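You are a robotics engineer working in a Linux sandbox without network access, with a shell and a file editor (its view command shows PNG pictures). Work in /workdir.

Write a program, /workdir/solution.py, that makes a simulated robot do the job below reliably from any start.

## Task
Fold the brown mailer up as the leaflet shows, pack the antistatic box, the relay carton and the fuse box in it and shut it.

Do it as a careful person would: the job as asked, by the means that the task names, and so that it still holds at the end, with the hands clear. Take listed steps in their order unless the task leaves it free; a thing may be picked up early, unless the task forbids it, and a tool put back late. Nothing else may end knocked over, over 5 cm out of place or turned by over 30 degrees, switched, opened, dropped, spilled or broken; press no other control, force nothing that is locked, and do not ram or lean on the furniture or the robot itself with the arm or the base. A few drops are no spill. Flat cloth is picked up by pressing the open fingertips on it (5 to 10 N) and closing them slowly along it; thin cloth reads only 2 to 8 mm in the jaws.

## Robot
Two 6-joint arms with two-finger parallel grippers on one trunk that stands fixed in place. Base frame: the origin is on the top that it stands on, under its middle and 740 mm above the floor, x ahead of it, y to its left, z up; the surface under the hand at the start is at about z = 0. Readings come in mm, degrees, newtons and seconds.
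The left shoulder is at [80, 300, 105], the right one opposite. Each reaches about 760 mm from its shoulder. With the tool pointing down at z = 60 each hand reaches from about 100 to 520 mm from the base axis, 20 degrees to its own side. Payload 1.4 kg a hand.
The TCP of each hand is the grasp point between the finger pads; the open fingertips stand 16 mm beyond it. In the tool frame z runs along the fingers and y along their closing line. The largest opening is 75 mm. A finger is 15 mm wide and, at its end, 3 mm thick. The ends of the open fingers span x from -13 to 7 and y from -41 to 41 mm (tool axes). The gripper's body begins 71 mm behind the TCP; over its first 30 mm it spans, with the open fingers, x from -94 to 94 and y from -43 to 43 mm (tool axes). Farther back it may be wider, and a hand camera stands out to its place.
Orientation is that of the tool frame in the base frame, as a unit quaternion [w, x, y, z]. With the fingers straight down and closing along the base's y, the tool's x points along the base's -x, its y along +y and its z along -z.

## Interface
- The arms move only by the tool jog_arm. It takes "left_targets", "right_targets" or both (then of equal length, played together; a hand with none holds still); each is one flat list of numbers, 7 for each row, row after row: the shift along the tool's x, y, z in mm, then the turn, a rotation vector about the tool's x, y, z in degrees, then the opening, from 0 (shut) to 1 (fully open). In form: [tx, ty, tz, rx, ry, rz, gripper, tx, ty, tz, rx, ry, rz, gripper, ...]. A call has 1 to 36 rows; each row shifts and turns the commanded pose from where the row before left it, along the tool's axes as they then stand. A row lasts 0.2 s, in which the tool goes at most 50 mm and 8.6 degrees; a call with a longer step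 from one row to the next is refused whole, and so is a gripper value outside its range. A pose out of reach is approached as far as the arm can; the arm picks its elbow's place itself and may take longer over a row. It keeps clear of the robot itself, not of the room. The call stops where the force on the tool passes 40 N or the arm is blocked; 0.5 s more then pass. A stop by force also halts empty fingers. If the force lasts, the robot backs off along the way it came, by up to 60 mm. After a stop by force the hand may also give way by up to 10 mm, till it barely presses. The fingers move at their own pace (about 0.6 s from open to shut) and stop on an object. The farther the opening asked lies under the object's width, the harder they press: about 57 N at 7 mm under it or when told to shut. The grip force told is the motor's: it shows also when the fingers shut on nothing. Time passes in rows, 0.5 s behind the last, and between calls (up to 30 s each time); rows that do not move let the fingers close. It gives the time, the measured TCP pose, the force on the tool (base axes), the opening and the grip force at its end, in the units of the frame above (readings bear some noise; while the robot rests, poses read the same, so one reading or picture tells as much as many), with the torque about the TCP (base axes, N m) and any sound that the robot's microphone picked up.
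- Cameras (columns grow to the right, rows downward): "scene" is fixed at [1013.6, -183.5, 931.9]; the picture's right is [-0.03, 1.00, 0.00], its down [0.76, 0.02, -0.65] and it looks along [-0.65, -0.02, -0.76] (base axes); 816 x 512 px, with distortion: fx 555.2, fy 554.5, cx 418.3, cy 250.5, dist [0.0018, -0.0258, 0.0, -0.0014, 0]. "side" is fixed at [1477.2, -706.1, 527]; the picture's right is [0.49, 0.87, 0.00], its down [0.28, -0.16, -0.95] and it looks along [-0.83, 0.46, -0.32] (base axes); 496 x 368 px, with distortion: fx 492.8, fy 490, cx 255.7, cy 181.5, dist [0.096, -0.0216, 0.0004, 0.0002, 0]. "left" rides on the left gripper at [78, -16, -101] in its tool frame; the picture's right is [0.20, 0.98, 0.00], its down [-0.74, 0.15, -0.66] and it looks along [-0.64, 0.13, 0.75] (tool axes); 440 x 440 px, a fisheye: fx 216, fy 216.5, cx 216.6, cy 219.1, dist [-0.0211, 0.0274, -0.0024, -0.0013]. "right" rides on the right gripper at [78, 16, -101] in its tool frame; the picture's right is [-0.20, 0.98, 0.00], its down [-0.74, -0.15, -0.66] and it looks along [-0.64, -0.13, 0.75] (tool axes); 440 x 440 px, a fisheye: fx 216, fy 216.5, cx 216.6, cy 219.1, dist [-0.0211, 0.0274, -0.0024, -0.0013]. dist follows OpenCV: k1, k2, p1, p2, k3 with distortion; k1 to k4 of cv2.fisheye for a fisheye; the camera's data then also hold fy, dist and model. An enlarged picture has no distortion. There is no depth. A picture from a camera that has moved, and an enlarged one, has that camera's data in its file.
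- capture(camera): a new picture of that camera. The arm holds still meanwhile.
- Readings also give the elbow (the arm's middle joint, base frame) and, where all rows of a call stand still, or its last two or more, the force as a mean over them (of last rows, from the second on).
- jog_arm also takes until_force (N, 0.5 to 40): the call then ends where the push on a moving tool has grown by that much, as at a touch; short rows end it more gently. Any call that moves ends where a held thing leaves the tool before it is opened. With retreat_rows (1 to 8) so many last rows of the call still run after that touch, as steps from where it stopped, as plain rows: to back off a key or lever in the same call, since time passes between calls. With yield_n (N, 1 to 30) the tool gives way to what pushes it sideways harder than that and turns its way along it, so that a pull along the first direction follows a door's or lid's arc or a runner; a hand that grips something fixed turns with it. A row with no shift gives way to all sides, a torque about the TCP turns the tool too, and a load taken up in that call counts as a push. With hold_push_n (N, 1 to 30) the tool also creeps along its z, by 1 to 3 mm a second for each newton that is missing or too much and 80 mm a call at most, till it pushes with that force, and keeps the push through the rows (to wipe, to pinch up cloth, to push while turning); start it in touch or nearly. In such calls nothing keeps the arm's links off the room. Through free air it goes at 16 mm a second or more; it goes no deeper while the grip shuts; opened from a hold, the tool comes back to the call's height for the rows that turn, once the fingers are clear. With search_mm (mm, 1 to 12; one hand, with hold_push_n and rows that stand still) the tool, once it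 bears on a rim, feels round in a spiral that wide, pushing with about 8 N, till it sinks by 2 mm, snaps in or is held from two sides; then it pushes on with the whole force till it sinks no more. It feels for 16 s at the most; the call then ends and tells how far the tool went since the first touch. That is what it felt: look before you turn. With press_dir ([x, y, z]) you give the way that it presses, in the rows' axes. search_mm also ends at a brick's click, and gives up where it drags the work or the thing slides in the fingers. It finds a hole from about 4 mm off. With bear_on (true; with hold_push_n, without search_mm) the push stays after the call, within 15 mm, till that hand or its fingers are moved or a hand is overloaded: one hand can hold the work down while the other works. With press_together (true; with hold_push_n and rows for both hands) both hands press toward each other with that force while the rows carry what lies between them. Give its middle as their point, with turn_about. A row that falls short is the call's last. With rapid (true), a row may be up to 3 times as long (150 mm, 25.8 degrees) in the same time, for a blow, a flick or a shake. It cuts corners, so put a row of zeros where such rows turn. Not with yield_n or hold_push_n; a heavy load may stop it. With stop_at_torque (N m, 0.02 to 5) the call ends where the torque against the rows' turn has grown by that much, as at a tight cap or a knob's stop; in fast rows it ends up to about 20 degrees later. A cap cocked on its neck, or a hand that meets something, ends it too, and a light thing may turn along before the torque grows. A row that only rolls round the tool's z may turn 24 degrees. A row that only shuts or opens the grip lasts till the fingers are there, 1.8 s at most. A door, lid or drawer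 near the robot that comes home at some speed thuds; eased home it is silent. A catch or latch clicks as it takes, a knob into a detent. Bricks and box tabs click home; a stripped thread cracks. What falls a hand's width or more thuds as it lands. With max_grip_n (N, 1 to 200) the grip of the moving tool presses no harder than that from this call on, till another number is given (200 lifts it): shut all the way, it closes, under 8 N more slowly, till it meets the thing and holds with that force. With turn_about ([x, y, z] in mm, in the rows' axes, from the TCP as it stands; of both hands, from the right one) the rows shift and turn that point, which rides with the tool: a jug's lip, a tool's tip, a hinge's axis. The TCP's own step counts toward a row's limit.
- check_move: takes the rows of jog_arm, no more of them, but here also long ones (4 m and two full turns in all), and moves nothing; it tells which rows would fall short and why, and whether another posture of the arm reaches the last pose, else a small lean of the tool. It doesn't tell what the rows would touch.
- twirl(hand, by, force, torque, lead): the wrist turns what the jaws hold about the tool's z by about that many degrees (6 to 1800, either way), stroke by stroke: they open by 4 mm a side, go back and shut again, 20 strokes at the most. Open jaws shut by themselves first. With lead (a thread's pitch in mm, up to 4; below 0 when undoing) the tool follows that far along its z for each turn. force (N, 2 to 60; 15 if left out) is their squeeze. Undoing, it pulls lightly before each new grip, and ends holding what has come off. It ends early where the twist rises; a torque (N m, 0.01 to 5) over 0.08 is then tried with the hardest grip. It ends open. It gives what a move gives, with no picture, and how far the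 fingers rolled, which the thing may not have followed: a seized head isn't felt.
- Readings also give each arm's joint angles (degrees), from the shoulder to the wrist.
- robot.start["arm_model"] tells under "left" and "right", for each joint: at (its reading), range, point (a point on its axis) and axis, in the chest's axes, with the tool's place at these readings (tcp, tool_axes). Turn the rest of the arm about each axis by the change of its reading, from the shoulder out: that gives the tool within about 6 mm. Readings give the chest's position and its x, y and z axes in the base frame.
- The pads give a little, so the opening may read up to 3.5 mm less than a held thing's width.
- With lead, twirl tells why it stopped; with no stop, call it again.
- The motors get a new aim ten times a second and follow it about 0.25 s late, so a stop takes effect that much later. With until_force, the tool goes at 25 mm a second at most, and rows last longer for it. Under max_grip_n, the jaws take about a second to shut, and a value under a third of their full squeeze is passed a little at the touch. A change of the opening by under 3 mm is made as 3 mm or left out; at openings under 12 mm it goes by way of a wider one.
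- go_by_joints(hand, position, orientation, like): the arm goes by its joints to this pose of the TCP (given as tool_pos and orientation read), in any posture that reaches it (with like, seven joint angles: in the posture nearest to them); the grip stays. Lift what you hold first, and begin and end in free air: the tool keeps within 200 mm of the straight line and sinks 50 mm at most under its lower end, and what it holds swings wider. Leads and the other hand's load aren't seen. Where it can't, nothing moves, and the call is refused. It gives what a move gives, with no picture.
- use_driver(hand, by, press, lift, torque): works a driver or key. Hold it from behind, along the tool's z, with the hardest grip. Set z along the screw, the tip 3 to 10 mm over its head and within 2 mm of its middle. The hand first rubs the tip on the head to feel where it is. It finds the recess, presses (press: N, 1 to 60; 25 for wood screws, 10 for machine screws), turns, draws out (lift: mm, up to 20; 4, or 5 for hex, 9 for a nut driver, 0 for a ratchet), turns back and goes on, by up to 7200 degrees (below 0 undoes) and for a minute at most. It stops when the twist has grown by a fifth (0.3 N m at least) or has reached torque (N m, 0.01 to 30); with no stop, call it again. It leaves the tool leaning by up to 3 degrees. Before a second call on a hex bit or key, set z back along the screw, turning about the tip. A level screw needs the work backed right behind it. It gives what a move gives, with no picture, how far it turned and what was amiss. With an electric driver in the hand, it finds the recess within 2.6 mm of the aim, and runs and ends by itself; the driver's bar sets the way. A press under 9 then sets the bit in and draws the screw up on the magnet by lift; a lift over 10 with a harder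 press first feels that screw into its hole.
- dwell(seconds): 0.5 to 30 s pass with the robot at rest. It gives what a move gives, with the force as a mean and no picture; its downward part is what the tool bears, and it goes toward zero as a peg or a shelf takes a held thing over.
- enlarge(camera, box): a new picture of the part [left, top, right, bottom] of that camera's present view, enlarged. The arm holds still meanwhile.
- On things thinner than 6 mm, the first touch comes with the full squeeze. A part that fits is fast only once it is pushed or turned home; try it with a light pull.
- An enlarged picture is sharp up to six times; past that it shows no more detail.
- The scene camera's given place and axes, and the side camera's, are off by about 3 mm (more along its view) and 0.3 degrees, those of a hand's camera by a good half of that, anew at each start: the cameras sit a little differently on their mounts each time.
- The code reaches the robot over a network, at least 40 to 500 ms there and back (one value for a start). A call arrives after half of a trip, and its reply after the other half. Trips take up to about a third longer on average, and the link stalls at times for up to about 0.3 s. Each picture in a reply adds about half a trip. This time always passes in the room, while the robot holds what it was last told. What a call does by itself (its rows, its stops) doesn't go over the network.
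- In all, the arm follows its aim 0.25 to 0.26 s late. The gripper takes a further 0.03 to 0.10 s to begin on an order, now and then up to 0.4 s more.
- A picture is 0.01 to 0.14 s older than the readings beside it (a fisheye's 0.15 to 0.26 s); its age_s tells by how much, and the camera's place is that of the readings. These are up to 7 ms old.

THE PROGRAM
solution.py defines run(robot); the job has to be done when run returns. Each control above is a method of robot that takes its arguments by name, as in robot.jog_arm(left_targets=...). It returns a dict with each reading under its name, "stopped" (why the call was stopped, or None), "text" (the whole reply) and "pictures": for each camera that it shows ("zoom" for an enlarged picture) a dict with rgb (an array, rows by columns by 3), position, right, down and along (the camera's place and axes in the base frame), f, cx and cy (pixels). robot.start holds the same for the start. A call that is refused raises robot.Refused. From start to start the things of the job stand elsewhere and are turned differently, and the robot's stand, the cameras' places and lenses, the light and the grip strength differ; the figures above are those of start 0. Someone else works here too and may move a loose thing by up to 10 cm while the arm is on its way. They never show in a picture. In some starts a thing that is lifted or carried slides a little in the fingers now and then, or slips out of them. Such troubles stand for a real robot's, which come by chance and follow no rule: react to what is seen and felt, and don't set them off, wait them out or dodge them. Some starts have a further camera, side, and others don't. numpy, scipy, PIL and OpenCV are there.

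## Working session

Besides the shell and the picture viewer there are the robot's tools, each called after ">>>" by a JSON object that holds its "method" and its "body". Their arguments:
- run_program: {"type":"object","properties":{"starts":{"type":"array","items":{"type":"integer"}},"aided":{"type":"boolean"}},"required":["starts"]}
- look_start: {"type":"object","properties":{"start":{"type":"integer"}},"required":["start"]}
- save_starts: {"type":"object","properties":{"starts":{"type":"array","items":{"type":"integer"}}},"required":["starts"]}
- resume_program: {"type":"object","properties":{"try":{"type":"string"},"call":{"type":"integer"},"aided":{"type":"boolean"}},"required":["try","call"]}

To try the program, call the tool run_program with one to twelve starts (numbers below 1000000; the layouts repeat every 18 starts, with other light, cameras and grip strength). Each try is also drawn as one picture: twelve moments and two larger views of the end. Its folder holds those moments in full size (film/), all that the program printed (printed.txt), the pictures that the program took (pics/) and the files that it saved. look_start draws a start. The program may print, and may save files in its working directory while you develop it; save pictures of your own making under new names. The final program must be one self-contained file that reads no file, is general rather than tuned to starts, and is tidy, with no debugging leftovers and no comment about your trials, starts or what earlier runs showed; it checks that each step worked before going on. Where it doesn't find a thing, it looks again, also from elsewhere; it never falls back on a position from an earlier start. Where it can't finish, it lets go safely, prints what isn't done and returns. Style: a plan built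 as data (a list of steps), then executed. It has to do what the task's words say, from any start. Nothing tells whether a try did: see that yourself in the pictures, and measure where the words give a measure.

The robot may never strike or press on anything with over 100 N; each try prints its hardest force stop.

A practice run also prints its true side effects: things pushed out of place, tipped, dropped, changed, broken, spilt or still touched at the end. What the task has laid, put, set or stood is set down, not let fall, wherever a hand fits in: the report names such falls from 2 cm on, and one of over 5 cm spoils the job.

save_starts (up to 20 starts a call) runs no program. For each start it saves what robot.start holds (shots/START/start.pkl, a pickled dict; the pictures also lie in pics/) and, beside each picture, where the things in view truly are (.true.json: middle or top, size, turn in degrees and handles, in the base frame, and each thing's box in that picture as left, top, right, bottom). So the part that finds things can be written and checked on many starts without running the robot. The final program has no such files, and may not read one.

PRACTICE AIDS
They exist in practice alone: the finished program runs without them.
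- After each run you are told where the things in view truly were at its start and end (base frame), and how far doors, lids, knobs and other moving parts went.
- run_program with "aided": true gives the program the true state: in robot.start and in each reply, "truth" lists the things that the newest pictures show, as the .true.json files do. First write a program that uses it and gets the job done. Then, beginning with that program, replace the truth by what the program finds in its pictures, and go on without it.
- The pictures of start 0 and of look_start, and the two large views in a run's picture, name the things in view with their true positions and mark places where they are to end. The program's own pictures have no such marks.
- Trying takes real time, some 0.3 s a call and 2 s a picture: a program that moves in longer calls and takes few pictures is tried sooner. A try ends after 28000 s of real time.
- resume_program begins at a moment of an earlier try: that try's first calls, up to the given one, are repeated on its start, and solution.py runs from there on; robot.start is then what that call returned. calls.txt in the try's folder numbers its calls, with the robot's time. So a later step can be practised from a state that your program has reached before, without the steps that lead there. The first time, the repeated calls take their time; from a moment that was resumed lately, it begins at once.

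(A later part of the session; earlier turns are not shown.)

```bash
cd /workdir; cat src/fold.py src/plan.py
```

```text
from hand import *


# ---------------------------------------------------------------- folding
# A crease keeps a little over half of the angle that it was bent to, so every panel is bent well past its place.

def pry(hand, edge, out, width, camera, angle, tilt=0):
    """Raise a flat flap: one fingertip pins it at its crease, the other takes its edge, and the hand tips over."""
    edge, out, camera = (np.array([*v, 0.0]) for v in (edge, out, camera))
    R = axes(-UP * cos(tilt) - camera * sin(tilt), camera)
    x, side = 7 if tilt else 1.5, -np.sign(R[:, 1] @ out)

    def pinning(p, turn, opening, **options):
        return hand.way(at(p, rot(np.cross(out, UP) * turn) @ R, finger(side, opening, x)), **options)

    pin, wide = edge - (width - 1.5) * out + 3 * UP, min(75, width + 9)
    hand.reach(pinning(pin + 100 * UP, -2, wide, grip=wide, straight=False), pinning(pin + 9 * UP, -2, wide))
    hand.go(pinning(pin, -3, wide), pinning(pin, -3, wide, force=-24 * UP, tip=finger(side, 34, x)), speed=50, still=2)
    hand.job.note("pry down", hand)
    opening = hand.grip(width - 16, 10, 5)
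    hand.job.note("pry shut", hand)
    tip = finger(side, opening, x)
    pin = hand.tip(tip) * (1, 1, 0) + 3 * UP
    for turn in (10, angle):
        hand.go(pinning(pin, turn, opening, force=-14 * UP, tip=tip), speed=60, turn=30)
        hand.job.note(f"pry {turn}", hand)
    hand.grip(75, 200, 3)
    hand.go(pinning(pin + 7 * UP, angle, opening), pinning(pin + 47 * UP - 7 * out, angle, opening),
            pinning(pin + 107 * UP - 7 * out, 0, opening), speed=120)


def raise_back(hand, holder, angles):
    """Pinch the raised wing, roll lid and back wall over the base, and bend the lid back on the return."""
    def pinch(wing, back=0, lid=0, x=140, gap=0):
        return frame("wing+", {"back": back, "lid": lid, "wing+": wing}) @ pose((x, 200, 1.5 + gap), axes((-1, 0, 0), (0, -1, 0)))

    first, wing = angles["back"], angles["wing" + hand.side]
    holder.hold((170, -10, 3), lean(0, 35, 90), 20, 0)
    if first < 20:
        R = pinch(52)[:3, :3]
        edge = apply(frame("wing+", {"wing+": wing}), (155.4, 200, 1.5)) + 10 * R[:, 1] * np.sign(R[2, 1])
        scoop = lambda depth: pose(edge + (depth - 16) * R[:, 2], R)
        hand.reach(hand.way(pose(70 * UP) @ scoop(-20), 38, straight=False), hand.way(scoop(-12)))
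        hand.go(hand.way(scoop(17)), speed=50)
        hand.go(hand.way(pinch(40, x=154, gap=10)), hand.way(pinch(55, x=154, gap=15)), hand.way(pinch(55, gap=8)), hand.way(pinch(55)), speed=40)
    else:
        hand.reach(hand.way(pinch(wing, first, angles["lid"], 215), 55, straight=False), hand.way(pinch(wing, first, angles["lid"])))
    if hand.grip(0, 200, 5) < 1:
        raise Failed("the wing is not in the fingers")
    hand.job.note("pinch", hand)
    rolled = lambda back, **options: hand.way(pinch(np.interp(back, (15, 90, 150, 170), (55, 5, -15, -25)), back), **options)
    for backs in ((15, 30, 45), (60, 75, 90), (105, 120, 135), (150, 160, 170)):
        if backs[-1] > first:
            hand.go(*[rolled(back) for back in backs if back > first], speed=80, turn=30)
            hand.job.note(f"roll {backs[-1]}", hand)
    for force in (18, 22, 25, 28, 28):
        hand.go(rolled(170, force=-force * UP), speed=60, still=8)
        hand.job.note("press", hand)
        if hand.tip()[2] < 32:
            break
    hand.go(rolled(165), Way(pose(110 * UP) @ rolled(170).T), speed=80)
    for back, lid, angle in ((120, 10, -5), (100, 0, 0), (90, -20, 15), (90, -40, 25), (90, -60, 40), (85, -30, 20)):
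        hand.go(hand.way(pinch(angle, back, lid)), speed=80, turn=30)
        hand.job.note(f"back {back} {lid}", hand)
    hand.grip(38, rows=3)
    hand.go(Way(hand.arm.true() @ pose((0, 0, -70))))
    holder.lift()


def raise_front(hand, holder):
    """Slip the fingertips under the front wall's edge and push it over along its arc."""
    def on_wall(angle, radius, inward=0.0, onward=0.0, up=0, **options):
        share = np.clip((angle - 30) / 60, 0, 1)
        out, on = np.array([0, -cos(angle), sin(angle)]), np.array([0, sin(angle), cos(angle)])
        R = lean(-30 + 30 * share, 45 - 10 * share, -5 + 5 * share)
        return hand.to(np.array([28, -66.6, 1.5 + up]) + radius * out, R, force=onward * on - inward * out, **options)

    def where():
        _, y, z = hand.tip() - (0, -66.6, 1.5)
        return np.degrees(np.arctan2(z, -y)), np.hypot(y, z)

    holder.hold((45, 27, 3), lean(0, 32, 0), 20, 30)
    hand.reach(on_wall(0, 86, up=90, grip=0, straight=False), on_wall(0, 86, up=1))
    hand.go(on_wall(1, 68), on_wall(1, 66, 4, 1), speed=40, still=1)
    angle, extra = 0, 1.5
    for _ in range(20):
        before, (angle, radius) = angle, where()
        aim, extra = 12 + 1.1 * angle, np.clip(extra + 0.2 * (8 - angle + before), 0, 7)
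        if aim > 145:
            hand.go(on_wall(152, 55, 3, 20), speed=50, still=12)
            hand.job.note("press", hand)
            break
        radius = max(55, min(radius, 68) - 3 * (aim > 45))
        hand.go(on_wall(aim, radius, 4 * np.clip((70 - aim) / 30, 0, 1), 1.5 + 0.03 * aim + extra), speed=50)
        hand.job.note(f"front {aim:.0f}", hand)
    hand.go(*[on_wall(a, 55) for a in (140, 110, 80) if a < angle + 15], on_wall(70, 115), speed=80)
    holder.lift()


def fold_ear(hand, wall, wall_angle, first):
    """Sweep an ear from angle `first` round into the box."""
    ear, end = wall + " ear+", 1 if wall == "back" else -1
    keys = ({-40: (-5, 58, 32, 31), 0: (-5, 58, 45, 32), 45: (-5, 56, 65, 32), 135: (-8, 56, 65, 32)} if wall == "back" else
            {-60: (0, 15, 110, 36), 0: (0, 25, 120, 36), 135: (15, 35, 135, 36)})

    def behind(angle, radius=46, gap=5, push=0.0, up=0, **options):
        toward, tilt, camera, height = between(angle, keys)
        F = frame(ear, {wall: wall_angle, ear: angle})
        p = apply(F, (105 + radius, end * (66.6 + height), -gap)) + up * UP
        return hand.to(p, lean(toward, tilt, camera), force=push * F[:3, 2], **options)

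    if wall == "back":
        hand.go(behind(max(first, -15), 100, 0, up=60, grip=0, straight=False), behind(first + 4, 90, 0), behind(first, 66, 16), speed=120)
        hand.go(behind(first, 55, 8, 1), behind(first + 10, 50, 6, 1.5), speed=60)
    else:
        hand.go(behind(first, 46, 14, up=80, grip=0, straight=False), behind(first, 46, 14), speed=120)
    for angles in ((-20, -10, 5), (20, 35, 50), (70, 90, 110), (125, 145)):
        ways = [behind(a, push=1.5) for a in angles if a > first]
        if ways:
            hand.go(*ways, speed=60)
            hand.job.note(f"{wall} ear {angles[-1]}", hand)
    hand.go(behind(120), behind(90), behind(60, gap=8), behind(50, 75, 12, up=15), speed=100)
    hand.lift()


def at_side(hand, x, z, tilt, opening=0, force=(0, 0), **options):
    """A way that puts the outer fingertip at (x, z) of the side wall's middle."""
    return hand.to((x, -6, z), lean(0, tilt, 90), opening, np.array([force[0], 0, force[1]]), finger(-1, opening), **options)


def round_side(hand, angle, radius, tilt, opening=0):
    return at_side(hand, 108 + radius * cos(angle), 1.5 + radius * sin(angle), tilt, opening, (-sin(angle), cos(angle)))


def raise_side(hand, overhangs):
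    """Slip the fingertips under the end of a side panel, which is pried up or overhangs the table, and stand it up."""
    low = -14 if overhangs else 4
    hand.reach(at_side(hand, 266, 70, 44, straight=False), at_side(hand, 260 + 6 * overhangs, low + 3, 44), within=1.2)
    hand.go(at_side(hand, 250, low, 44), at_side(hand, 241, low, 45, force=(-1, -1)), at_side(hand, 231, 16, 55, force=(-1, 0)),
            at_side(hand, 217, 22, 58, force=(-1, 0)), speed=40)
    hand.job.note("in", hand)
    hand.go(*[round_side(hand, a, 108, 58) for a in (18, 30, 45, 60, 75, 90, 102)], speed=70)
    hand.job.note("raised", hand)
    hand.go(at_side(hand, 130, 100, 62), at_side(hand, 190, 85, 70), speed=120)


def roll_side(hand):
    """Take the side panel between the fingers and roll its inner wall over into the box."""
    hand.go(at_side(hand, 190, 62, 72, 32), speed=120, still=2)
    for angle, tilt in ((52, 72), (70, 68), (86, 65), (100, 62)):
        hand.go(round_side(hand, angle, 86, tilt, 32), speed=60)
    hand.job.note("again", hand)
    for x, z, tilt, down in ((94, 86, 62, 2), (87, 80, 47, 5), (83, 71, 35, 8), (83, 60, 27, 9), (78, 45, 14, 7), (80, 32, 5, 5)):
        hand.go(at_side(hand, x, z, tilt, 32, (-5, -down)), speed=50)
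        hand.job.note(f"over {z}", hand)
    hand.go(at_side(hand, 80, 24, 0, 32, (-3, -5)), at_side(hand, 82, 18, -6, 32, (-3, -4)), speed=40)
    hand.job.note("in", hand)


def lock_side(hand):
    """Pinch the double wall and draw it down over the slots, then press on its top until the tabs click."""
    hand.grip(0, 200, 3)
    hand.go(at_side(hand, 104, 26, 0), speed=40)
    for attempt in range(3):
        hand.job.note("shut", hand)
        if hand.arm.opening < 9.6:
            break
        hand.grip(0 if attempt % 2 else max(0.8, hand.arm.opening - 9), 200, 3)
    width = hand.arm.opening
    for less in (1.5, 2.0, 2.6):
        hand.grip(max(width - less, 0))
        if hand.arm.squeeze < 24:
            break
    opening, squeeze = hand.arm.grip, min(hand.arm.squeeze, 22)
    hand.go(at_side(hand, 104 - opening / 2, hand.tip()[2] - 2, 0, opening, (0, -squeeze)),
            at_side(hand, 104 - opening / 2, 12, 0, opening, (0, -1.25 * squeeze)), speed=25, still=2)
    hand.job.note("down", hand)
    middle = hand.tip()[0]
    hand.go(hand.to((middle, -6, 14), lean(0, 0, 90), 24), still=3)
    hand.go(hand.to((middle - 3, -6, 100), lean(0, 0, 90)))
    hand.grip(0, rows=2)
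    top = lambda z, force: hand.to((middle - 0.5, -6, z), lean(0, 0, 90), force=-force * UP)
    hand.reach(top(80, 0))
    for force in (22, 30):
        if hand.rig.heard.count("click") < 2:
            hand.go(top(71, 0 if force < 30 else 22), top(71, force), speed=40, still=3)
            hand.job.note("top", hand)
    hand.lift()


def crease_tuck(hand, lid):
    """Pinch the tuck flap at its end and bend it forward; its spring is what will hold the lid shut."""
    def pinch(angle, x=68, **options):
        return hand.way(frame("tuck", {"back": 89, "lid": lid, "tuck": angle}) @ at((x, 298, 1.5), axes((-1, 0, 0), (0, -1, 0))), **options)

    first = hand.job.angles["tuck"]
    hand.reach(pinch(first, 160, grip=55, straight=False), pinch(first), within=2)
    hand.grip(0, 200, 5)
    hand.job.note("pinch", hand)
    for angle in (30, 60, 90, 115):
        if angle > first:
            hand.go(pinch(max(angle - 15, first)), pinch(angle), speed=100)
            hand.job.note(f"tuck {angle}", hand)
    hand.go(*[pinch(a) for a in (100, 85, 70, 60)], speed=100)
    hand.grip(30, rows=3)
    hand.go(Way(hand.arm.true() @ pose((0, 0, -70))))


def crease_wing(hand, lid):
    """Sweep a wing forward with one finger while the other passes behind the lid, then pinch the two together."""
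    F, R = frame("lid", {"back": 89, "lid": lid}), axes((-cos(20), -sin(20), 0), (0, -1, 0))
    tip = finger(np.sign(R[2, 1]), 66)

    def behind(angle, gap=3, radius=45, push=0, **options):
        normal = np.array([-sin(angle), 0, cos(angle)])
        p = np.array([97 + radius * cos(angle), 190, 1.5 + radius * sin(angle)]) - gap * normal
        return hand.way(F @ at(p, R, tip), 66, F[:3, :3] @ normal * push, tip, **options)

    hand.go(behind(0, 20, 85, straight=False), behind(0, 14), still=1)
    for angles in ((0, 15), (30, 45), (60, 75), (90, 105), (120, 135)):
        hand.go(*[behind(a, push=2) for a in angles], speed=60)
        hand.job.note(f"wing {angles[-1]}", hand)
    hand.go(behind(135))
    hand.grip(9, 200, 5)
    hand.job.note("pinch", hand)
    hand.grip(66, rows=3)
    hand.go(behind(110), behind(90, 10), behind(70, 20, 60), behind(30, 20, 85), speed=100)


def shut_lid(hand, holder, first, spring):
    """Span the corner of lid and tuck flap with the fingers, squeeze it sharp, swing it into the box and press the lid home."""
    def corner(lid, tuck, out=0, wider=0, down=0.0, onward=0.0):
        F = frame("lid", {"back": 89, "lid": lid})
        a, b = apply(F, (5, 233.5, 0)), apply(frame("tuck", {"back": 89, "lid": lid, "tuck": tuck}), (5, 300.5, 0))
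        inward, side = unit(np.cross((1, 0, 0), b - a)), np.array([1.0, 0, 0])
        inward *= np.sign(inward @ ((a + b) / 2 - apply(F, (5, 263.5, 1.5))))
        R = axes(inward * cos(60) - side * sin(60), inward * sin(60) + side * cos(60))
        return hand.to((a + b) / 2 - out * inward, R, min(75, np.linalg.norm(b - a) + wider), onward * F[:3, 2] - down * UP, EDGE)

    above = corner(first, spring, 15, 20)
    hand.reach(Way(pose(hand.world()[:3, :3] @ (125, 0, 65)) @ above.T, 75, straight=False), Way(pose(45 * UP) @ above.T), above, within=2)
    for lid in (first, *[a for a in (-5, 8, 20) if a > first]):
        hand.go(corner(lid, spring, -2, 10, onward=1.2 * (lid > first)), speed=50)
    hand.job.note("lid", hand)
    for tuck, down, wider in ((spring, 0, 0), (72, 2, 0), (87, 3, 0), (102, 3.5, -2), (117, 4, -4), (120, 4, -7)):
        hand.follow(corner(17, tuck, 0, wider, down, 0.6), 0.7)
        hand.job.note(f"fold {tuck}", hand)
    for lid in (26, 35, 43, 52, 61, 70):
        hand.follow(corner(lid, 120, 0, -9, min(3, (70 - lid) / 10), 0.6), 0.4)
        hand.job.note(f"lid {lid}", hand)
        if lid == 61:
            T = holder.arm.true()
            holder.go(Way(T), Way(pose(holder.world()[:3, :3] @ (60, 0, 35)) @ T), speed=120)
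    start, level = hand.local(hand.arm.fk(hand.arm.goal)), pose(R=lean(0, 55, 0))
    rear = lambda opening: finger(np.sign(start[1, 1]), opening - 3, 7)
    p = apply(start, rear(hand.arm.grip))
    for opening, share in ((38, 0.3), (52, 0.6), (70, 1)):
        hand.follow(hand.to(p, blend(start, level, share)[:3, :3], opening, -0.5 * UP, rear(opening)), 0.3)
        hand.job.note(f"open {opening}", hand)
    for z in (90, 80, 71):
        hand.follow(hand.to([*p[:2], z], level[:3, :3], 70, -2 * UP, rear(70)), 0.6)
        hand.job.note(f"down {z}", hand)
    hand.go(hand.to([*p[:2], 70], level[:3, :3], 70, -10 * UP, rear(70)), still=3)
    hand.lift(150)
from job import *


# ---------------------------------------------------------------- the plan

class Step:
    """`act` is repeated until `done`. `creases` gives (least, usual, most) degrees for the creases that it works on."""

    def __init__(self, name, act, *args, creases=None, done=None, unless=None, tries=3, look=True):
        self.name, self.act, self.args, self.creases = name, act, args, creases or {}
        self.check, self.unless, self.tries, self.look = done, unless, tries, look

    def done(self, job):
        if self.unless and self.unless():
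            return True
        return all(low <= job.angles[c] <= high for c, (low, _, high) in self.creases.items()) and (not self.check or self.check())


def make_plan(job):
    near, far = job.near, job.far
    plan = [
        Step("set the things aside", job.clear_one, job.items, done=lambda: all(map(job.is_ready, job.items)), tries=10, look=False),
        Step("slide the blank in front of the robot", job.slide, 0, done=lambda: job.is_at(0), tries=5),
        Step("measure it there", job.measure_flat, done=lambda: job.measured, look=False),
        Step("pry up a lid wing", pry, near, (-155.4, 207), (-1, 0), 58.4, (0, 1), 60, creases={"wing" + far.side: (17, 27, 60)}),
        Step("raise the back wall", raise_back, far, near, job.angles,
             creases={"back": (70, 83, 100), "lid": (-40, -14, 15), "back ear+": (-180, -38, 180), "back ear-": (-180, -38, 180),
                      "wing" + far.side: (-180, 6, 180)}),
        Step("draw the mailer near", job.slide, 1, done=lambda: job.is_at(1)),
        Step("pry up the front wall", pry, near, (60, -134), (0, -1), 67.4, (1, 0), 36, 30, creases={"front": (7, 10, 120)}),
        Step("raise the front wall", raise_front, near, far,
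             creases={"front": (80, 92, 110), "front ear+": (-180, -41, 180), "front ear-": (-180, -41, 180)}),
        Step("push the mailer out", job.slide, 2, done=lambda: job.is_at(2)),
    ]
    for hand in (far, near):
        k = hand.side
        plan += [
            Step("fold a back ear in", job.ear, hand, "back", creases={"back ear" + k: (60, 77, 120)}),
            Step("fold a front ear in", job.ear, hand, "front", creases={"front ear" + k: (60, 77, 120)}),
            Step("pry up a side panel", pry, hand, (250, -35), (1, 0), 67, (0, 1), 40, creases={"inner" + k: (7, 13, 120)},
                 unless=partial(job.overhangs, hand)),
            Step("roll a side wall over and lock it", job.side, hand, done=partial(job.is_locked, hand), tries=4,
                 creases={"outer" + k: (82, 90, 98), "top" + k: (-180, 80, 180), "inner" + k: (60, 100, 130),
                          "front ear" + k: (-180, 90, 180), "back ear" + k: (-180, 90, 180)}),
        ]
    plan += [Step("pack the " + item.name, job.pack, item, done=partial(job.is_packed, item), tries=5) for item in job.items]
    plan += [
        Step("crease a lid wing", job.on_lid, near, crease_wing, creases={"wing" + near.side: (84, 92, 115)}),
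        Step("crease the tuck flap", job.on_lid, far, crease_tuck, creases={"tuck": (40, 57, 100)}),
        Step("crease a lid wing", job.on_lid, far, crease_wing, creases={"wing" + far.side: (84, 92, 115)}),
        Step("shut the lid", job.shut, creases={"lid": (84, 91, 100), "tuck": (75, 89, 105)}),
    ]
    return plan


def carry_out(job, step):
    for _ in range(step.tries):
        if step.done(job):
            return
        try:
            if step.creases and not job.is_at(job.stage, 30):
                job.slide(job.stage)
                job.look()
            step.act(*step.args)
        except Failed as trouble:
            print(f"{step.name}: {trouble}")
            job.let_go()
        if step.look:
            job.look({crease: usual for crease, (_, usual, _) in step.creases.items()})
    if not step.done(job):
        raise Failed(step.name)


def run(robot):
    job = Job(robot)
    plan = [Step("find the mailer and the things", job.survey, done=lambda: job.near is not None, look=False)]
    try:
        carry_out(job, plan[0])
        plan = make_plan(job)
        while plan:
            carry_out(job, plan[0])
            del plan[0]
    except Failed:
        job.let_go()
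        print("Not done: " + "; ".join(step.name for step in plan))
```

```bash
cd /workdir; cat src/job.py
```

```text
from fold import *


# ---------------------------------------------------------------- the job

STAGES = ((388, 65, 82), (290, 32, 90), (358, 35, 90))      # x, y, yaw of the mailer, worked left of the middle
SLOTS = {"antistatic box": (31, 26), "relay carton": (-48, -30), "fuse box": (42, -32)}     # X toward the packing hand
LANES = ((0, disc(185, 200, 45)), (1, disc(50, -175, 55)), (2, disc(160, 115, 72)), (2, disc(295, 168, 22)),
         (2, disc(258, -12, 28)))            # stage, and where the hands come low in it


def grasp(flip, pitch):
    """The tool's pose in an item's frame: closing across its width, the wrist pitched toward the camera."""
    return at((0, 0, 3.5 + 6 * abs(sin(pitch))), lean(flip, pitch, flip))


class Job:
    def __init__(self, robot):
        self.rig = Rig(robot)
        self.eyes = Eyes(self.rig)
        self.hands = {h: Hand(self, h) for h in HANDS}
        self.items = [Item(name, *spec) for name, spec in ITEMS.items()]
        self.M = self.table = self.packer = self.near = self.far = None
        self.angles, self.locks = dict.fromkeys(PANELS, 0.0), {"+": 0, "-": 0}
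        self.stage, self.measured, self.lanes, self.carried = -1, False, LANES, None

    def note(self, *args):
        pass

    # ---- finding things

    def survey(self):
        """Find blank, table and items, and choose where to work."""
        views = [self.eyes.capture("scene")]
        self.M, share = find_blank(views)
        if share < 0.6:
            self.rig.move(**{h: [Way(at((240, 420 * s, 130), lean(180, 10, 180)), straight=False)] for h, s in zip(HANDS, (1, -1))})
            views += [self.eyes.capture(c) for c in self.eyes.fixed]
            self.M, share = find_blank(views)
            if share < 0.5:
                raise Failed("the flat mailer is nowhere to be seen")
        views = self.calibrate(((300, 150, 140, 0), (380, 160, 120, 50), (270, 190, 170, -45)))
        self.table = find_table([v for v in views if v.camera == "scene"])
        if self.table is None:
            raise Failed("the table is not to be seen")
        self.packer = self.hands["right"]
        for item in self.items:
            if not self.spot(item, views):
                self.search(item)
        away = -1 if np.mean([item.T[1, 3] for item in self.items]) > self.M[1, 3] else 1
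        self.packer = self.hands["right" if away > 0 else "left"]
        support = lambda s: min(depth(self.table, p) for p in apply(self.stages(s)[2], [(100, -20, 0), (-100, -20, 0), (0, -60, 0)]))
        side = away if support(away) > min(5, support(-away)) else -away
        self.places = self.stages(side)
        self.near, self.far = (self.hands[h] for h in HANDS[::side])

    @staticmethod
    def stages(side):
        return [place(x, side * y, 90 + side * (yaw - 90)) for x, y, yaw in STAGES]

    def calibrate(self, stations):
        """Look at the flat blank from several sides, and learn from that where it and the hands truly are."""
        middle, views = apply(self.M, (0, 40, 0)), []
        for x, y, z, roll in stations:
            ways = {}
            for h, s in zip(HANDS, (1, -1)):
                p = np.array([x, s * np.clip(s * middle[1] + y, -50, 400), z])
                tilt = np.degrees(np.arctan2(np.linalg.norm((p - middle)[:2]), z + 60))
                ways[h] = [Way(at(p, lean(bearing(p - middle), min(tilt, 55), 180 + s * roll)), 75, straight=False)]
            self.rig.move(still=1, **ways)
            views += [self.eyes.capture(c) for c in (*HANDS, "scene")]
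        M, share = find_blank(views[-1:])
        if share > 0.6 and np.linalg.norm(apply(M, (0, 40, 0)) - middle) > 35:
            self.M = M
            raise Failed("the mailer has been moved")
        views += [v for v in (self.eyes.enlarge(c, apply(self.M, lifted(1.1 * BLANK))) for c in self.eyes.fixed) if v]
        self.M = self.eyes.calibrate(views, self.M)
        return views

    def measure_flat(self):
        self.calibrate(((330, 150, 120, 0), (400, 170, 110, 55), (300, 230, 90, -50), (260, 140, 160, 60), (400, 260, 100, 10)))
        self.measured = True

    def spot(self, item, views, z=0, near=None):
        """Take the item's pose from the best of those views that agree on it."""
        found = [f for f in (find_item(v, item, front_part(self.table, 150), z, near) for v in views) if f and f[1] < 4.5]
        backers = lambda T: sum(np.linalg.norm(T[:3, 3] - other[:3, 3]) < 25 for other, _ in found)
        if found:
            item.T = min(found, key=lambda f: f[1] - 1.5 * backers(f[0]))[0]
        return bool(found)

    def search(self, item):
        hand = self.packer
        for x, y, toward, tilt in ((300, 300, 180, 10), (380, 380, 160, 35), (220, 420, 180, 5), (380, 200, 150, 35), (230, 190, 110, 25)):
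            s = hand.sign
            hand.go(Way(at((x, s * y, 150), lean(s * toward, tilt, 180)), 75, straight=False), still=1)
            if self.spot(item, [self.eyes.capture(c) for c in (hand.name, *self.eyes.fixed)]):
                return
        raise Failed(f"the {item.name} is nowhere to be seen")

    def look(self, expected=None):
        """Stand both hands off and measure where the mailer lies and how its creases stand."""
        self.rig.move(still=1, **{h: [hand.home()] for h, hand in self.hands.items()})
        views = [self.eyes.capture(h) for h in HANDS]
        extent = apply(self.M, [(x, y, z) for x in (-260, 260) for y, z in ((-150, 0), (150, 0), (150, 260 if self.angles["back"] > 30 else 0))]
                       + [(0, 330 * (self.angles["back"] < 30), 0)])
        views += [v for v in (self.eyes.enlarge(c, extent) for c in self.eyes.fixed) if v]
        self.measure(views, expected or {})
        return views

    # ---- moving things about

    def room(self, item):
        """For each cell of the table, how far it is from where this item would be in the way."""
        taken = [other.outline() for other in self.items if other is not item]
        stops = [self.M] + self.places[self.stage + 1:]
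        for i, (A, B) in enumerate(zip(stops, stops[1:] + stops[-1:])):
            outline = BLANK if self.stage + i < 0 else np.minimum(BLANK, (250, 90))
            taken += [apply(blend(A, B, s), lifted(outline)) for s in np.linspace(0, 1, 12)]
        taken += [apply(self.places[stage], lifted(lane * (s, 1))) for stage, lane in self.lanes if stage >= self.stage for s in (1, -1)]
        taken += [disc(0, 0, 60), disc(60, 300, 70), disc(60, -300, 70)]
        taken += [np.array([(25, y), (95, y), (95, 2 * y), (25, 2 * y)]) for y in (200, -200)]
        free = cv2.dilate(cover([self.table]), np.ones((7, 7))) & (1 - cover(taken))
        return cv2.distanceTransform(free, cv2.DIST_L2, 5) * CELL

    @staticmethod
    def margin(item, room, x, y, yaw):
        """The least room round the item and the fingers beside it, if it lay at (x, y, yaw)."""
        length, width = item.size[:2] / 2
        points = [(a * length, b * width) for a in (-1, -0.5, 0, 0.5, 1) for b in (-1, 0, 1)] + [(0, width + 10), (0, -width - 10)]
        cells = (np.stack([x, y], -1)[..., None, :] + apply(place(0, 0, yaw), lifted(points))[:, :2] - CORNER) / CELL
        cells = np.clip(np.round(cells).astype(int), 0, np.array(room.shape) - 1)
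        return room[cells[..., 0], cells[..., 1]].min(-1)

    def grasps(self, T, pitches):
        """The grasps by which the packing hand can take up an item that lies at T."""
        for pitch in pitches:
            for flip in (0, 180):
                if self.can_reach(T @ grasp(flip, pitch)):
                    yield grasp(flip, pitch)

    def can_reach(self, T):
        return all(self.packer.arm.solve(pose(z * UP) @ T) is not None for z in (0, 45))

    def is_ready(self, item):
        """Out of the mailer's way, and lying so that it can be packed."""
        return self.margin(item, self.room(item), *item.T[:2, 3], heading(item.T)) > 5 and any(True for _ in self.grasps(item.T, [20]))

    def parking(self, item, held):
        """A free place where an item that is held by grasp `held` can be set down and taken up again."""
        room, shoulder = self.room(item), self.packer.arm.points[0, :2]
        x, y = CELLS[::2, ::2, 0].ravel(), CELLS[::2, ::2, 1].ravel()
        radius = np.hypot(x - shoulder[0], y - shoulder[1])
        within = (radius > 175) & (radius < 470) & (x > 130) & (cover([front_part(self.table, 190)])[::2, ::2].ravel() > 0)
        x, y, radius = x[within], y[within], radius[within]
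        ample, options = np.clip(room[::2, ::2].ravel()[within].max() / 5, 12, 25), []
        aside = 0.05 * (np.abs(y) - 0.6 * x) - 0.1 * np.maximum(radius - 340, 0)
        for yaw in range(0, 360, 15):
            camera = wrap(yaw + heading(held) - np.degrees(np.arctan2(y - shoulder[1], x - shoulder[0])) - 180)
            margin = self.margin(item, room, x, y, yaw)
            score = np.minimum(margin, ample) + aside - 0.02 * np.maximum(np.abs(camera) - 55, 0)
            options += [(score[i], x[i], y[i], yaw) for i in np.flatnonzero((margin > 9) & (np.abs(camera) < 95))]
        tried = []
        for _, *spot in sorted(options, reverse=True):
            if all(np.abs(np.subtract(spot, old)).max() > 20 for old in tried):
                tried.append(spot)
                if self.can_reach(place(*spot) @ held) and any(True for _ in self.grasps(place(*spot), [20])):
                    return place(*spot)
                if len(tried) > 25:
                    break
        return None

    def approach(self, item, choose):
        """Hover over the item as `choose` says, and look again until it lies where it was thought to."""
        hand = self.packer
        for _ in range(4):
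            held = choose()
            if held is None:
                return None
            before = item.T
            hand.reach(Way(pose(55 * UP) @ before @ held, 75, straight=False), within=2.5)
            if not self.spot(item, [self.eyes.capture(hand.name)], near=before[:3, 3]):
                hand.lift(150)
                self.search(item)
            turn = wrap(heading(item.T) - heading(before))
            item.T = item.T @ place(0, 0, 180 * (abs(turn) > 90))
            if np.linalg.norm(item.T[:3, 3] - before[:3, 3]) < 15 and abs(wrap(heading(item.T) - heading(before))) < 12:
                return held
        raise Failed(f"the {item.name} doesn't keep its place")

    def pick(self, item, held, height):
        hand, T = self.packer, item.T @ held
        hand.reach(Way(pose(24 * UP) @ T, min(75, item.size[1] + 22)))
        hand.reach(Way(T), speed=80)
        hand.grip(0, 25, 6)
        self.check_held(item)
        self.carried = item, T
        hand.go(Way(pose(25 * UP) @ T), Way(pose(height * UP) @ T), speed=120)
        self.check_held(item)

    def holds(self, item):
        return abs(self.packer.arm.opening - item.size[1] + 1) < 5 and self.packer.arm.squeeze > 3

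    def check_held(self, item):
        if not self.holds(item):
            raise Failed(f"the {item.name} is not in the fingers")

    def put(self, item, T, opening, height):
        """Lower the tool to pose T, let the item go and rise."""
        hand = self.packer
        hand.reach(Way(pose(12 * UP) @ T), speed=100)
        self.check_held(item)
        hand.go(Way(T, force=-1.0 * UP), speed=40, still=2)
        self.carried = None
        hand.grip(item.size[1] + opening, 200)
        hand.go(Way(T), Way(T @ pose((0, 0, -height))), speed=100)

    def set_aside(self, item):
        """Carry the item to a free place; False if there is none for it yet."""
        def choose():
            for held in self.grasps(item.T, (20, 0, 35, -15)):
                goal[:] = [self.parking(item, held)]
                if goal[0] is not None:
                    return held

        goal = []
        held = self.approach(item, choose)
        if held is None:
            return False
        self.pick(item, held, 55)
        item.T = goal[0]
        self.packer.go(Way(pose(55 * UP) @ item.T @ held, straight=False))
        self.put(item, item.T @ held, 16, 60)
        return True

    def draw_near(self, item):
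        """Press on an item that can't be grasped where it lies, and draw it toward the middle of the arm's reach."""
        def choose():
            out = item.T[:2, 3] - hand.arm.points[0, :2]
            tilt = np.interp(np.linalg.norm(out), (150, 300, 450, 620), (-25, 10, 20, 50))
            return inv(item.T) @ at(apply(item.T, item.size[2] * UP), lean(bearing(-out), tilt, bearing(-out)))

        hand = self.packer
        held = self.approach(item, choose)
        T, start = item.T @ held, item.T[:3, 3]
        others = [other for other in self.items if other is not item]

        def worth(shift):
            path = [start + s * shift for s in np.linspace(0.2, 1, 5)]
            room = min(min(depth(self.table, p), np.linalg.norm(p) - 80, *(-depth(o.outline(), p) for o in others)) for p in path)
            radius = np.linalg.norm((start + shift - hand.arm.points[0])[:2])
            return min(room - item.size[0] / 2, 10) - 0.3 * max(abs(radius - 330) - 100, 0) - 0.02 * np.linalg.norm(shift)

        shift = max((d * np.array([cos(a), sin(a), 0]) for a in range(0, 360, 15) for d in (60, 100, 140, 180)), key=worth)
        hand.reach(Way(pose(12 * UP) @ T, 14))
        hand.go(Way(T), Way(T, force=-6 * UP), speed=50, still=1)
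        hand.go(Way(pose(shift) @ T, force=2 * unit(shift) - 6 * UP), speed=70, still=1)
        hand.lift(75)
        item.T = pose(shift) @ item.T

    def clear_one(self, items):
        """Deal with one of the items that isn't ready."""
        waiting = [item for item in items if not self.is_ready(item)]
        for item in waiting:
            if self.set_aside(item):
                return
        stuck = [item for item in waiting if not any(True for _ in self.grasps(item.T, (20, 0, 35, -15)))]
        if stuck:
            self.draw_near(stuck[0])
        elif self.lanes:
            self.lanes = ()
        else:
            raise Failed("there is no free place on the table")

    def press_points(self, goal):
        """Two points of the mailer, and tool axes, by which the hands can slide it to `goal`."""
        path = [blend(self.M, goal, s) for s in (0, 0.25, 0.5, 0.75, 1)]
        flat = self.angles["back"] < 30
        points = [(x, y, 3) for x in range(-210, 211, 30) for y in range(-105, 300, 30) if depth(BLANK, (x, y)) > 27] if flat else \
                 [(hand.sign * x, y, z) for hand in self.hands.values() for x, y, z in
                  ([(105, -25, 71)] if self.angles["outer" + hand.side] > 60 else [(85, 0, 3), (125, 0, 3), (140, 0, 3)])]
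        points = np.array([p for p in points if all(depth(self.table, q) > 12 and np.linalg.norm(q) > 170 for q in (apply(M, p) for M in path))])
        tracks, usable = np.array([apply(M, points) for M in path]), {}
        for h in HANDS:
            radius = np.linalg.norm((tracks - self.rig.arm[h].points[0])[..., :2], axis=-1)
            usable[h] = np.flatnonzero((radius.min(0) > 215) & (radius.max(0) < 500))
        score = lambda i, j: min((tracks[:, i, 1] - tracks[:, j, 1]).min(), 290) - 0.3 * np.linalg.norm((points[i] + points[j]) / 2 - (0, 20, 3))
        for pair in sorted(((i, j) for i in usable["left"] for j in usable["right"]), key=lambda pair: -score(*pair))[:15]:
            if (tracks[:, pair[0], 1] - tracks[:, pair[1], 1]).min() < 165:
                continue
            choice = {}
            for h, i, s in zip(HANDS, pair, (1, -1)):
                arm = self.rig.arm[h]
                out = (tracks[:, i] - arm.points[0])[:, :2]
                tilt = np.interp(np.linalg.norm(out, axis=1).max(), (300, 500), (8, 25))
                R = lean(bearing(-out[2]), tilt, bearing(-out[2])) if flat else lean(90 * s, 20, 90 * s + 8 * s)
                if all(arm.solve(at(p, R)) is not None for p in tracks[::2, i]):
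                    choice[h] = (points[i], R)
            if len(choice) == 2:
                return choice
        return None

    def slide(self, stage):
        """Press on the mailer with both hands and slide it to the place of this stage, or as far as they can."""
        for share in (1, 0.7, 0.45, 0.25):
            goal = blend(self.M, self.places[stage], 1.1 * share)
            choice = self.press_points(goal)
            if choice:
                break
        else:
            raise Failed("the hands can't slide the mailer from where it lies")
        start, move, force = self.M, self.rig.move, 9
        on = lambda h, M, shift=0: at(apply(M, choice[h][0]) + shift, choice[h][1])
        move(still=1, **{h: [Way(on(h, start, 110 * UP), 0, straight=False), Way(on(h, start, 14 * UP))] for h in HANDS})
        move(speed=50, still=1, **{h: [Way(on(h, start)), Way(on(h, start), force=-force * UP)] for h in HANDS})
        lag = lambda h, M: (apply(M, choice[h][0]) - self.rig.arm[h].tip()) * (1, 1, 0)
        off = {h: -lag(h, start) for h in HANDS}
        push = {h: 0.35 * force * unit(lag(h, goal) + off[h] + 1e-6) - force * UP for h in HANDS}
        move(speed=70, still=1, **{h: [Way(on(h, blend(start, goal, s), off[h]), force=push[h]) for s in (0.02, 0.25, 0.5, 0.75, 1)] for h in HANDS})
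        extra = dict.fromkeys(HANDS, 0)
        for _ in range(3):
            left = {h: lag(h, goal) + off[h] for h in HANDS}
            self.note(f"slide {choice['left'][0]} {choice['right'][0]} {left['left']} {left['right']} z {[self.rig.arm[h].tip()[2].round() for h in HANDS]}")
            if max(np.linalg.norm(v) for v in left.values()) < 3:
                break
            extra = {h: extra[h] + left[h] for h in HANDS}
            move(speed=40, still=1, **{h: [Way(on(h, goal, off[h] + extra[h]), force=push[h])] for h in HANDS})
        now = {h: self.rig.arm[h].true() for h in HANDS}
        move(speed=100, **{h: [Way(now[h], force=-force * UP), Way(now[h]), Way(pose(105 * UP) @ now[h])] for h in HANDS})
        self.M, self.stage = blend(start, goal, 0.88), max(self.stage, stage - (share < 1))

    def is_at(self, stage, within=14):
        return np.linalg.norm(apply(inv(self.M) @ self.places[stage], [(-150, 0, 0), (150, 0, 0)]) - [(-150, 0, 0), (150, 0, 0)], axis=1).max() < within

    def pack(self, item):
        """Take the item up and lay it in its place in the box, the wrist leaning away from the nearest wall."""
        hand, (x, y) = self.packer, SLOTS[item.name]
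        beside = Way(at((270, 290 * hand.sign, 115), lean(180, 8, 180)), straight=False)
        hand.go(beside)
        held = self.approach(item, lambda: next(self.grasps(item.T, [20]), None))
        if held is None:
            return self.clear_one([item])
        self.pick(item, held, 110)
        roll = 15 * np.sign(y)
        T = pose((x, y, 3 + item.size[1] / 2 * sin(15)), rot([roll, 0, 0])) @ grasp(0, 20)
        over = lambda p: hand.way(pose(p, T[:3, :3]) @ pose(-TIP))
        hand.go(beside, hand.to((205, -25, 125), lean(0, 25, 0), straight=False))
        self.check_held(item)
        hand.reach(over((x + 8, 0.3 * y, 105)))
        self.check_held(item)
        hand.go(hand.way(T @ pose((0, 0, -30))), speed=80)
        self.put(item, hand.way(T).T, 9, 55)
        hand.go(over((x + 25, 0, 115)), hand.to((205, -25, 140), lean(0, 35, 20)))
        item.T = self.M @ pose((hand.sign * x, y, 3))

    def is_packed(self, item):
        corners = apply(inv(self.M), lifted(item.outline()))
        return np.abs(corners[:, 0]).max() < 93 and corners[:, 1].min() > -60 and corners[:, 1].max() < 68

    # ---- the steps that fold

    def hold_floor(self, hand, y=-12):
        hand.hold((45, y, 3), lean(0, 27, 0), 20, 36)

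    def hold_rim(self, hand):
        hand.hold((103, -38, 71), lean(0, 62, 0), 22, 36, EDGE)

    def other(self, hand):
        return self.near if hand is self.far else self.far

    def ear(self, hand, wall):
        loose = wall == "back" and self.angles["outer" + self.other(hand).side] < 60
        self.hold_floor(self.other(hand), 24 if loose else -12)      # there a finger keeps the wall from tipping in
        fold_ear(hand, wall, self.angles[wall], self.angles[wall + " ear" + hand.side])
        self.other(hand).lift()

    def overhangs(self, hand):
        """Whether the end of the side panel lies beyond the table's edge."""
        return depth(self.table, apply(hand.world(), (238, -6, 0))) < -4

    def side(self, hand):
        self.hold_floor(self.other(hand))
        self.rig.heard = ""
        if self.angles["outer" + hand.side] > 80 and self.angles["inner" + hand.side] > 80:
            hand.reach(at_side(hand, 85, 110, 0, 36, straight=False), at_side(hand, 85, 22, 0, 36))
        else:
            if self.angles["outer" + hand.side] < 25:
                raise_side(hand, self.overhangs(hand))
            else:
                hand.go(at_side(hand, 190, 100, 70, straight=False))
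            roll_side(hand)
        lock_side(hand)
        self.other(hand).lift()
        self.locks[hand.side] += max(self.rig.heard.count("click"), 0.7)

    def is_locked(self, hand):
        """Both tabs have clicked, or the wall has been pressed home three times."""
        return self.locks[hand.side] >= 2

    def on_lid(self, hand, action):
        self.hold_rim(self.other(hand))
        action(hand, self.angles["lid"] + self.angles["back"] - 89)
        self.other(hand).lift()

    def shut(self):
        self.hold_rim(self.near)
        shut_lid(self.far, self.near, self.angles["lid"] + self.angles["back"] - 89, self.angles["tuck"])

    def let_go(self):
        """After a mishap: put back what is carried, open the fingers and draw both hands up and away."""
        for hand in self.hands.values():
            try:
                hand.arm.restart()
                if hand is self.packer and self.carried and self.holds(self.carried[0]):
                    item, T = self.carried
                    hand.lift()
                    hand.go(Way(pose(100 * UP) @ T, straight=False))
                    self.put(item, T, 16, 30)
                hand.grip(min(75, hand.arm.opening + 25), 200, 3)
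                hand.go(Way(hand.arm.true() @ pose((0, 0, -30))), speed=80)
                hand.lift()
            except Failed:
                continue
```

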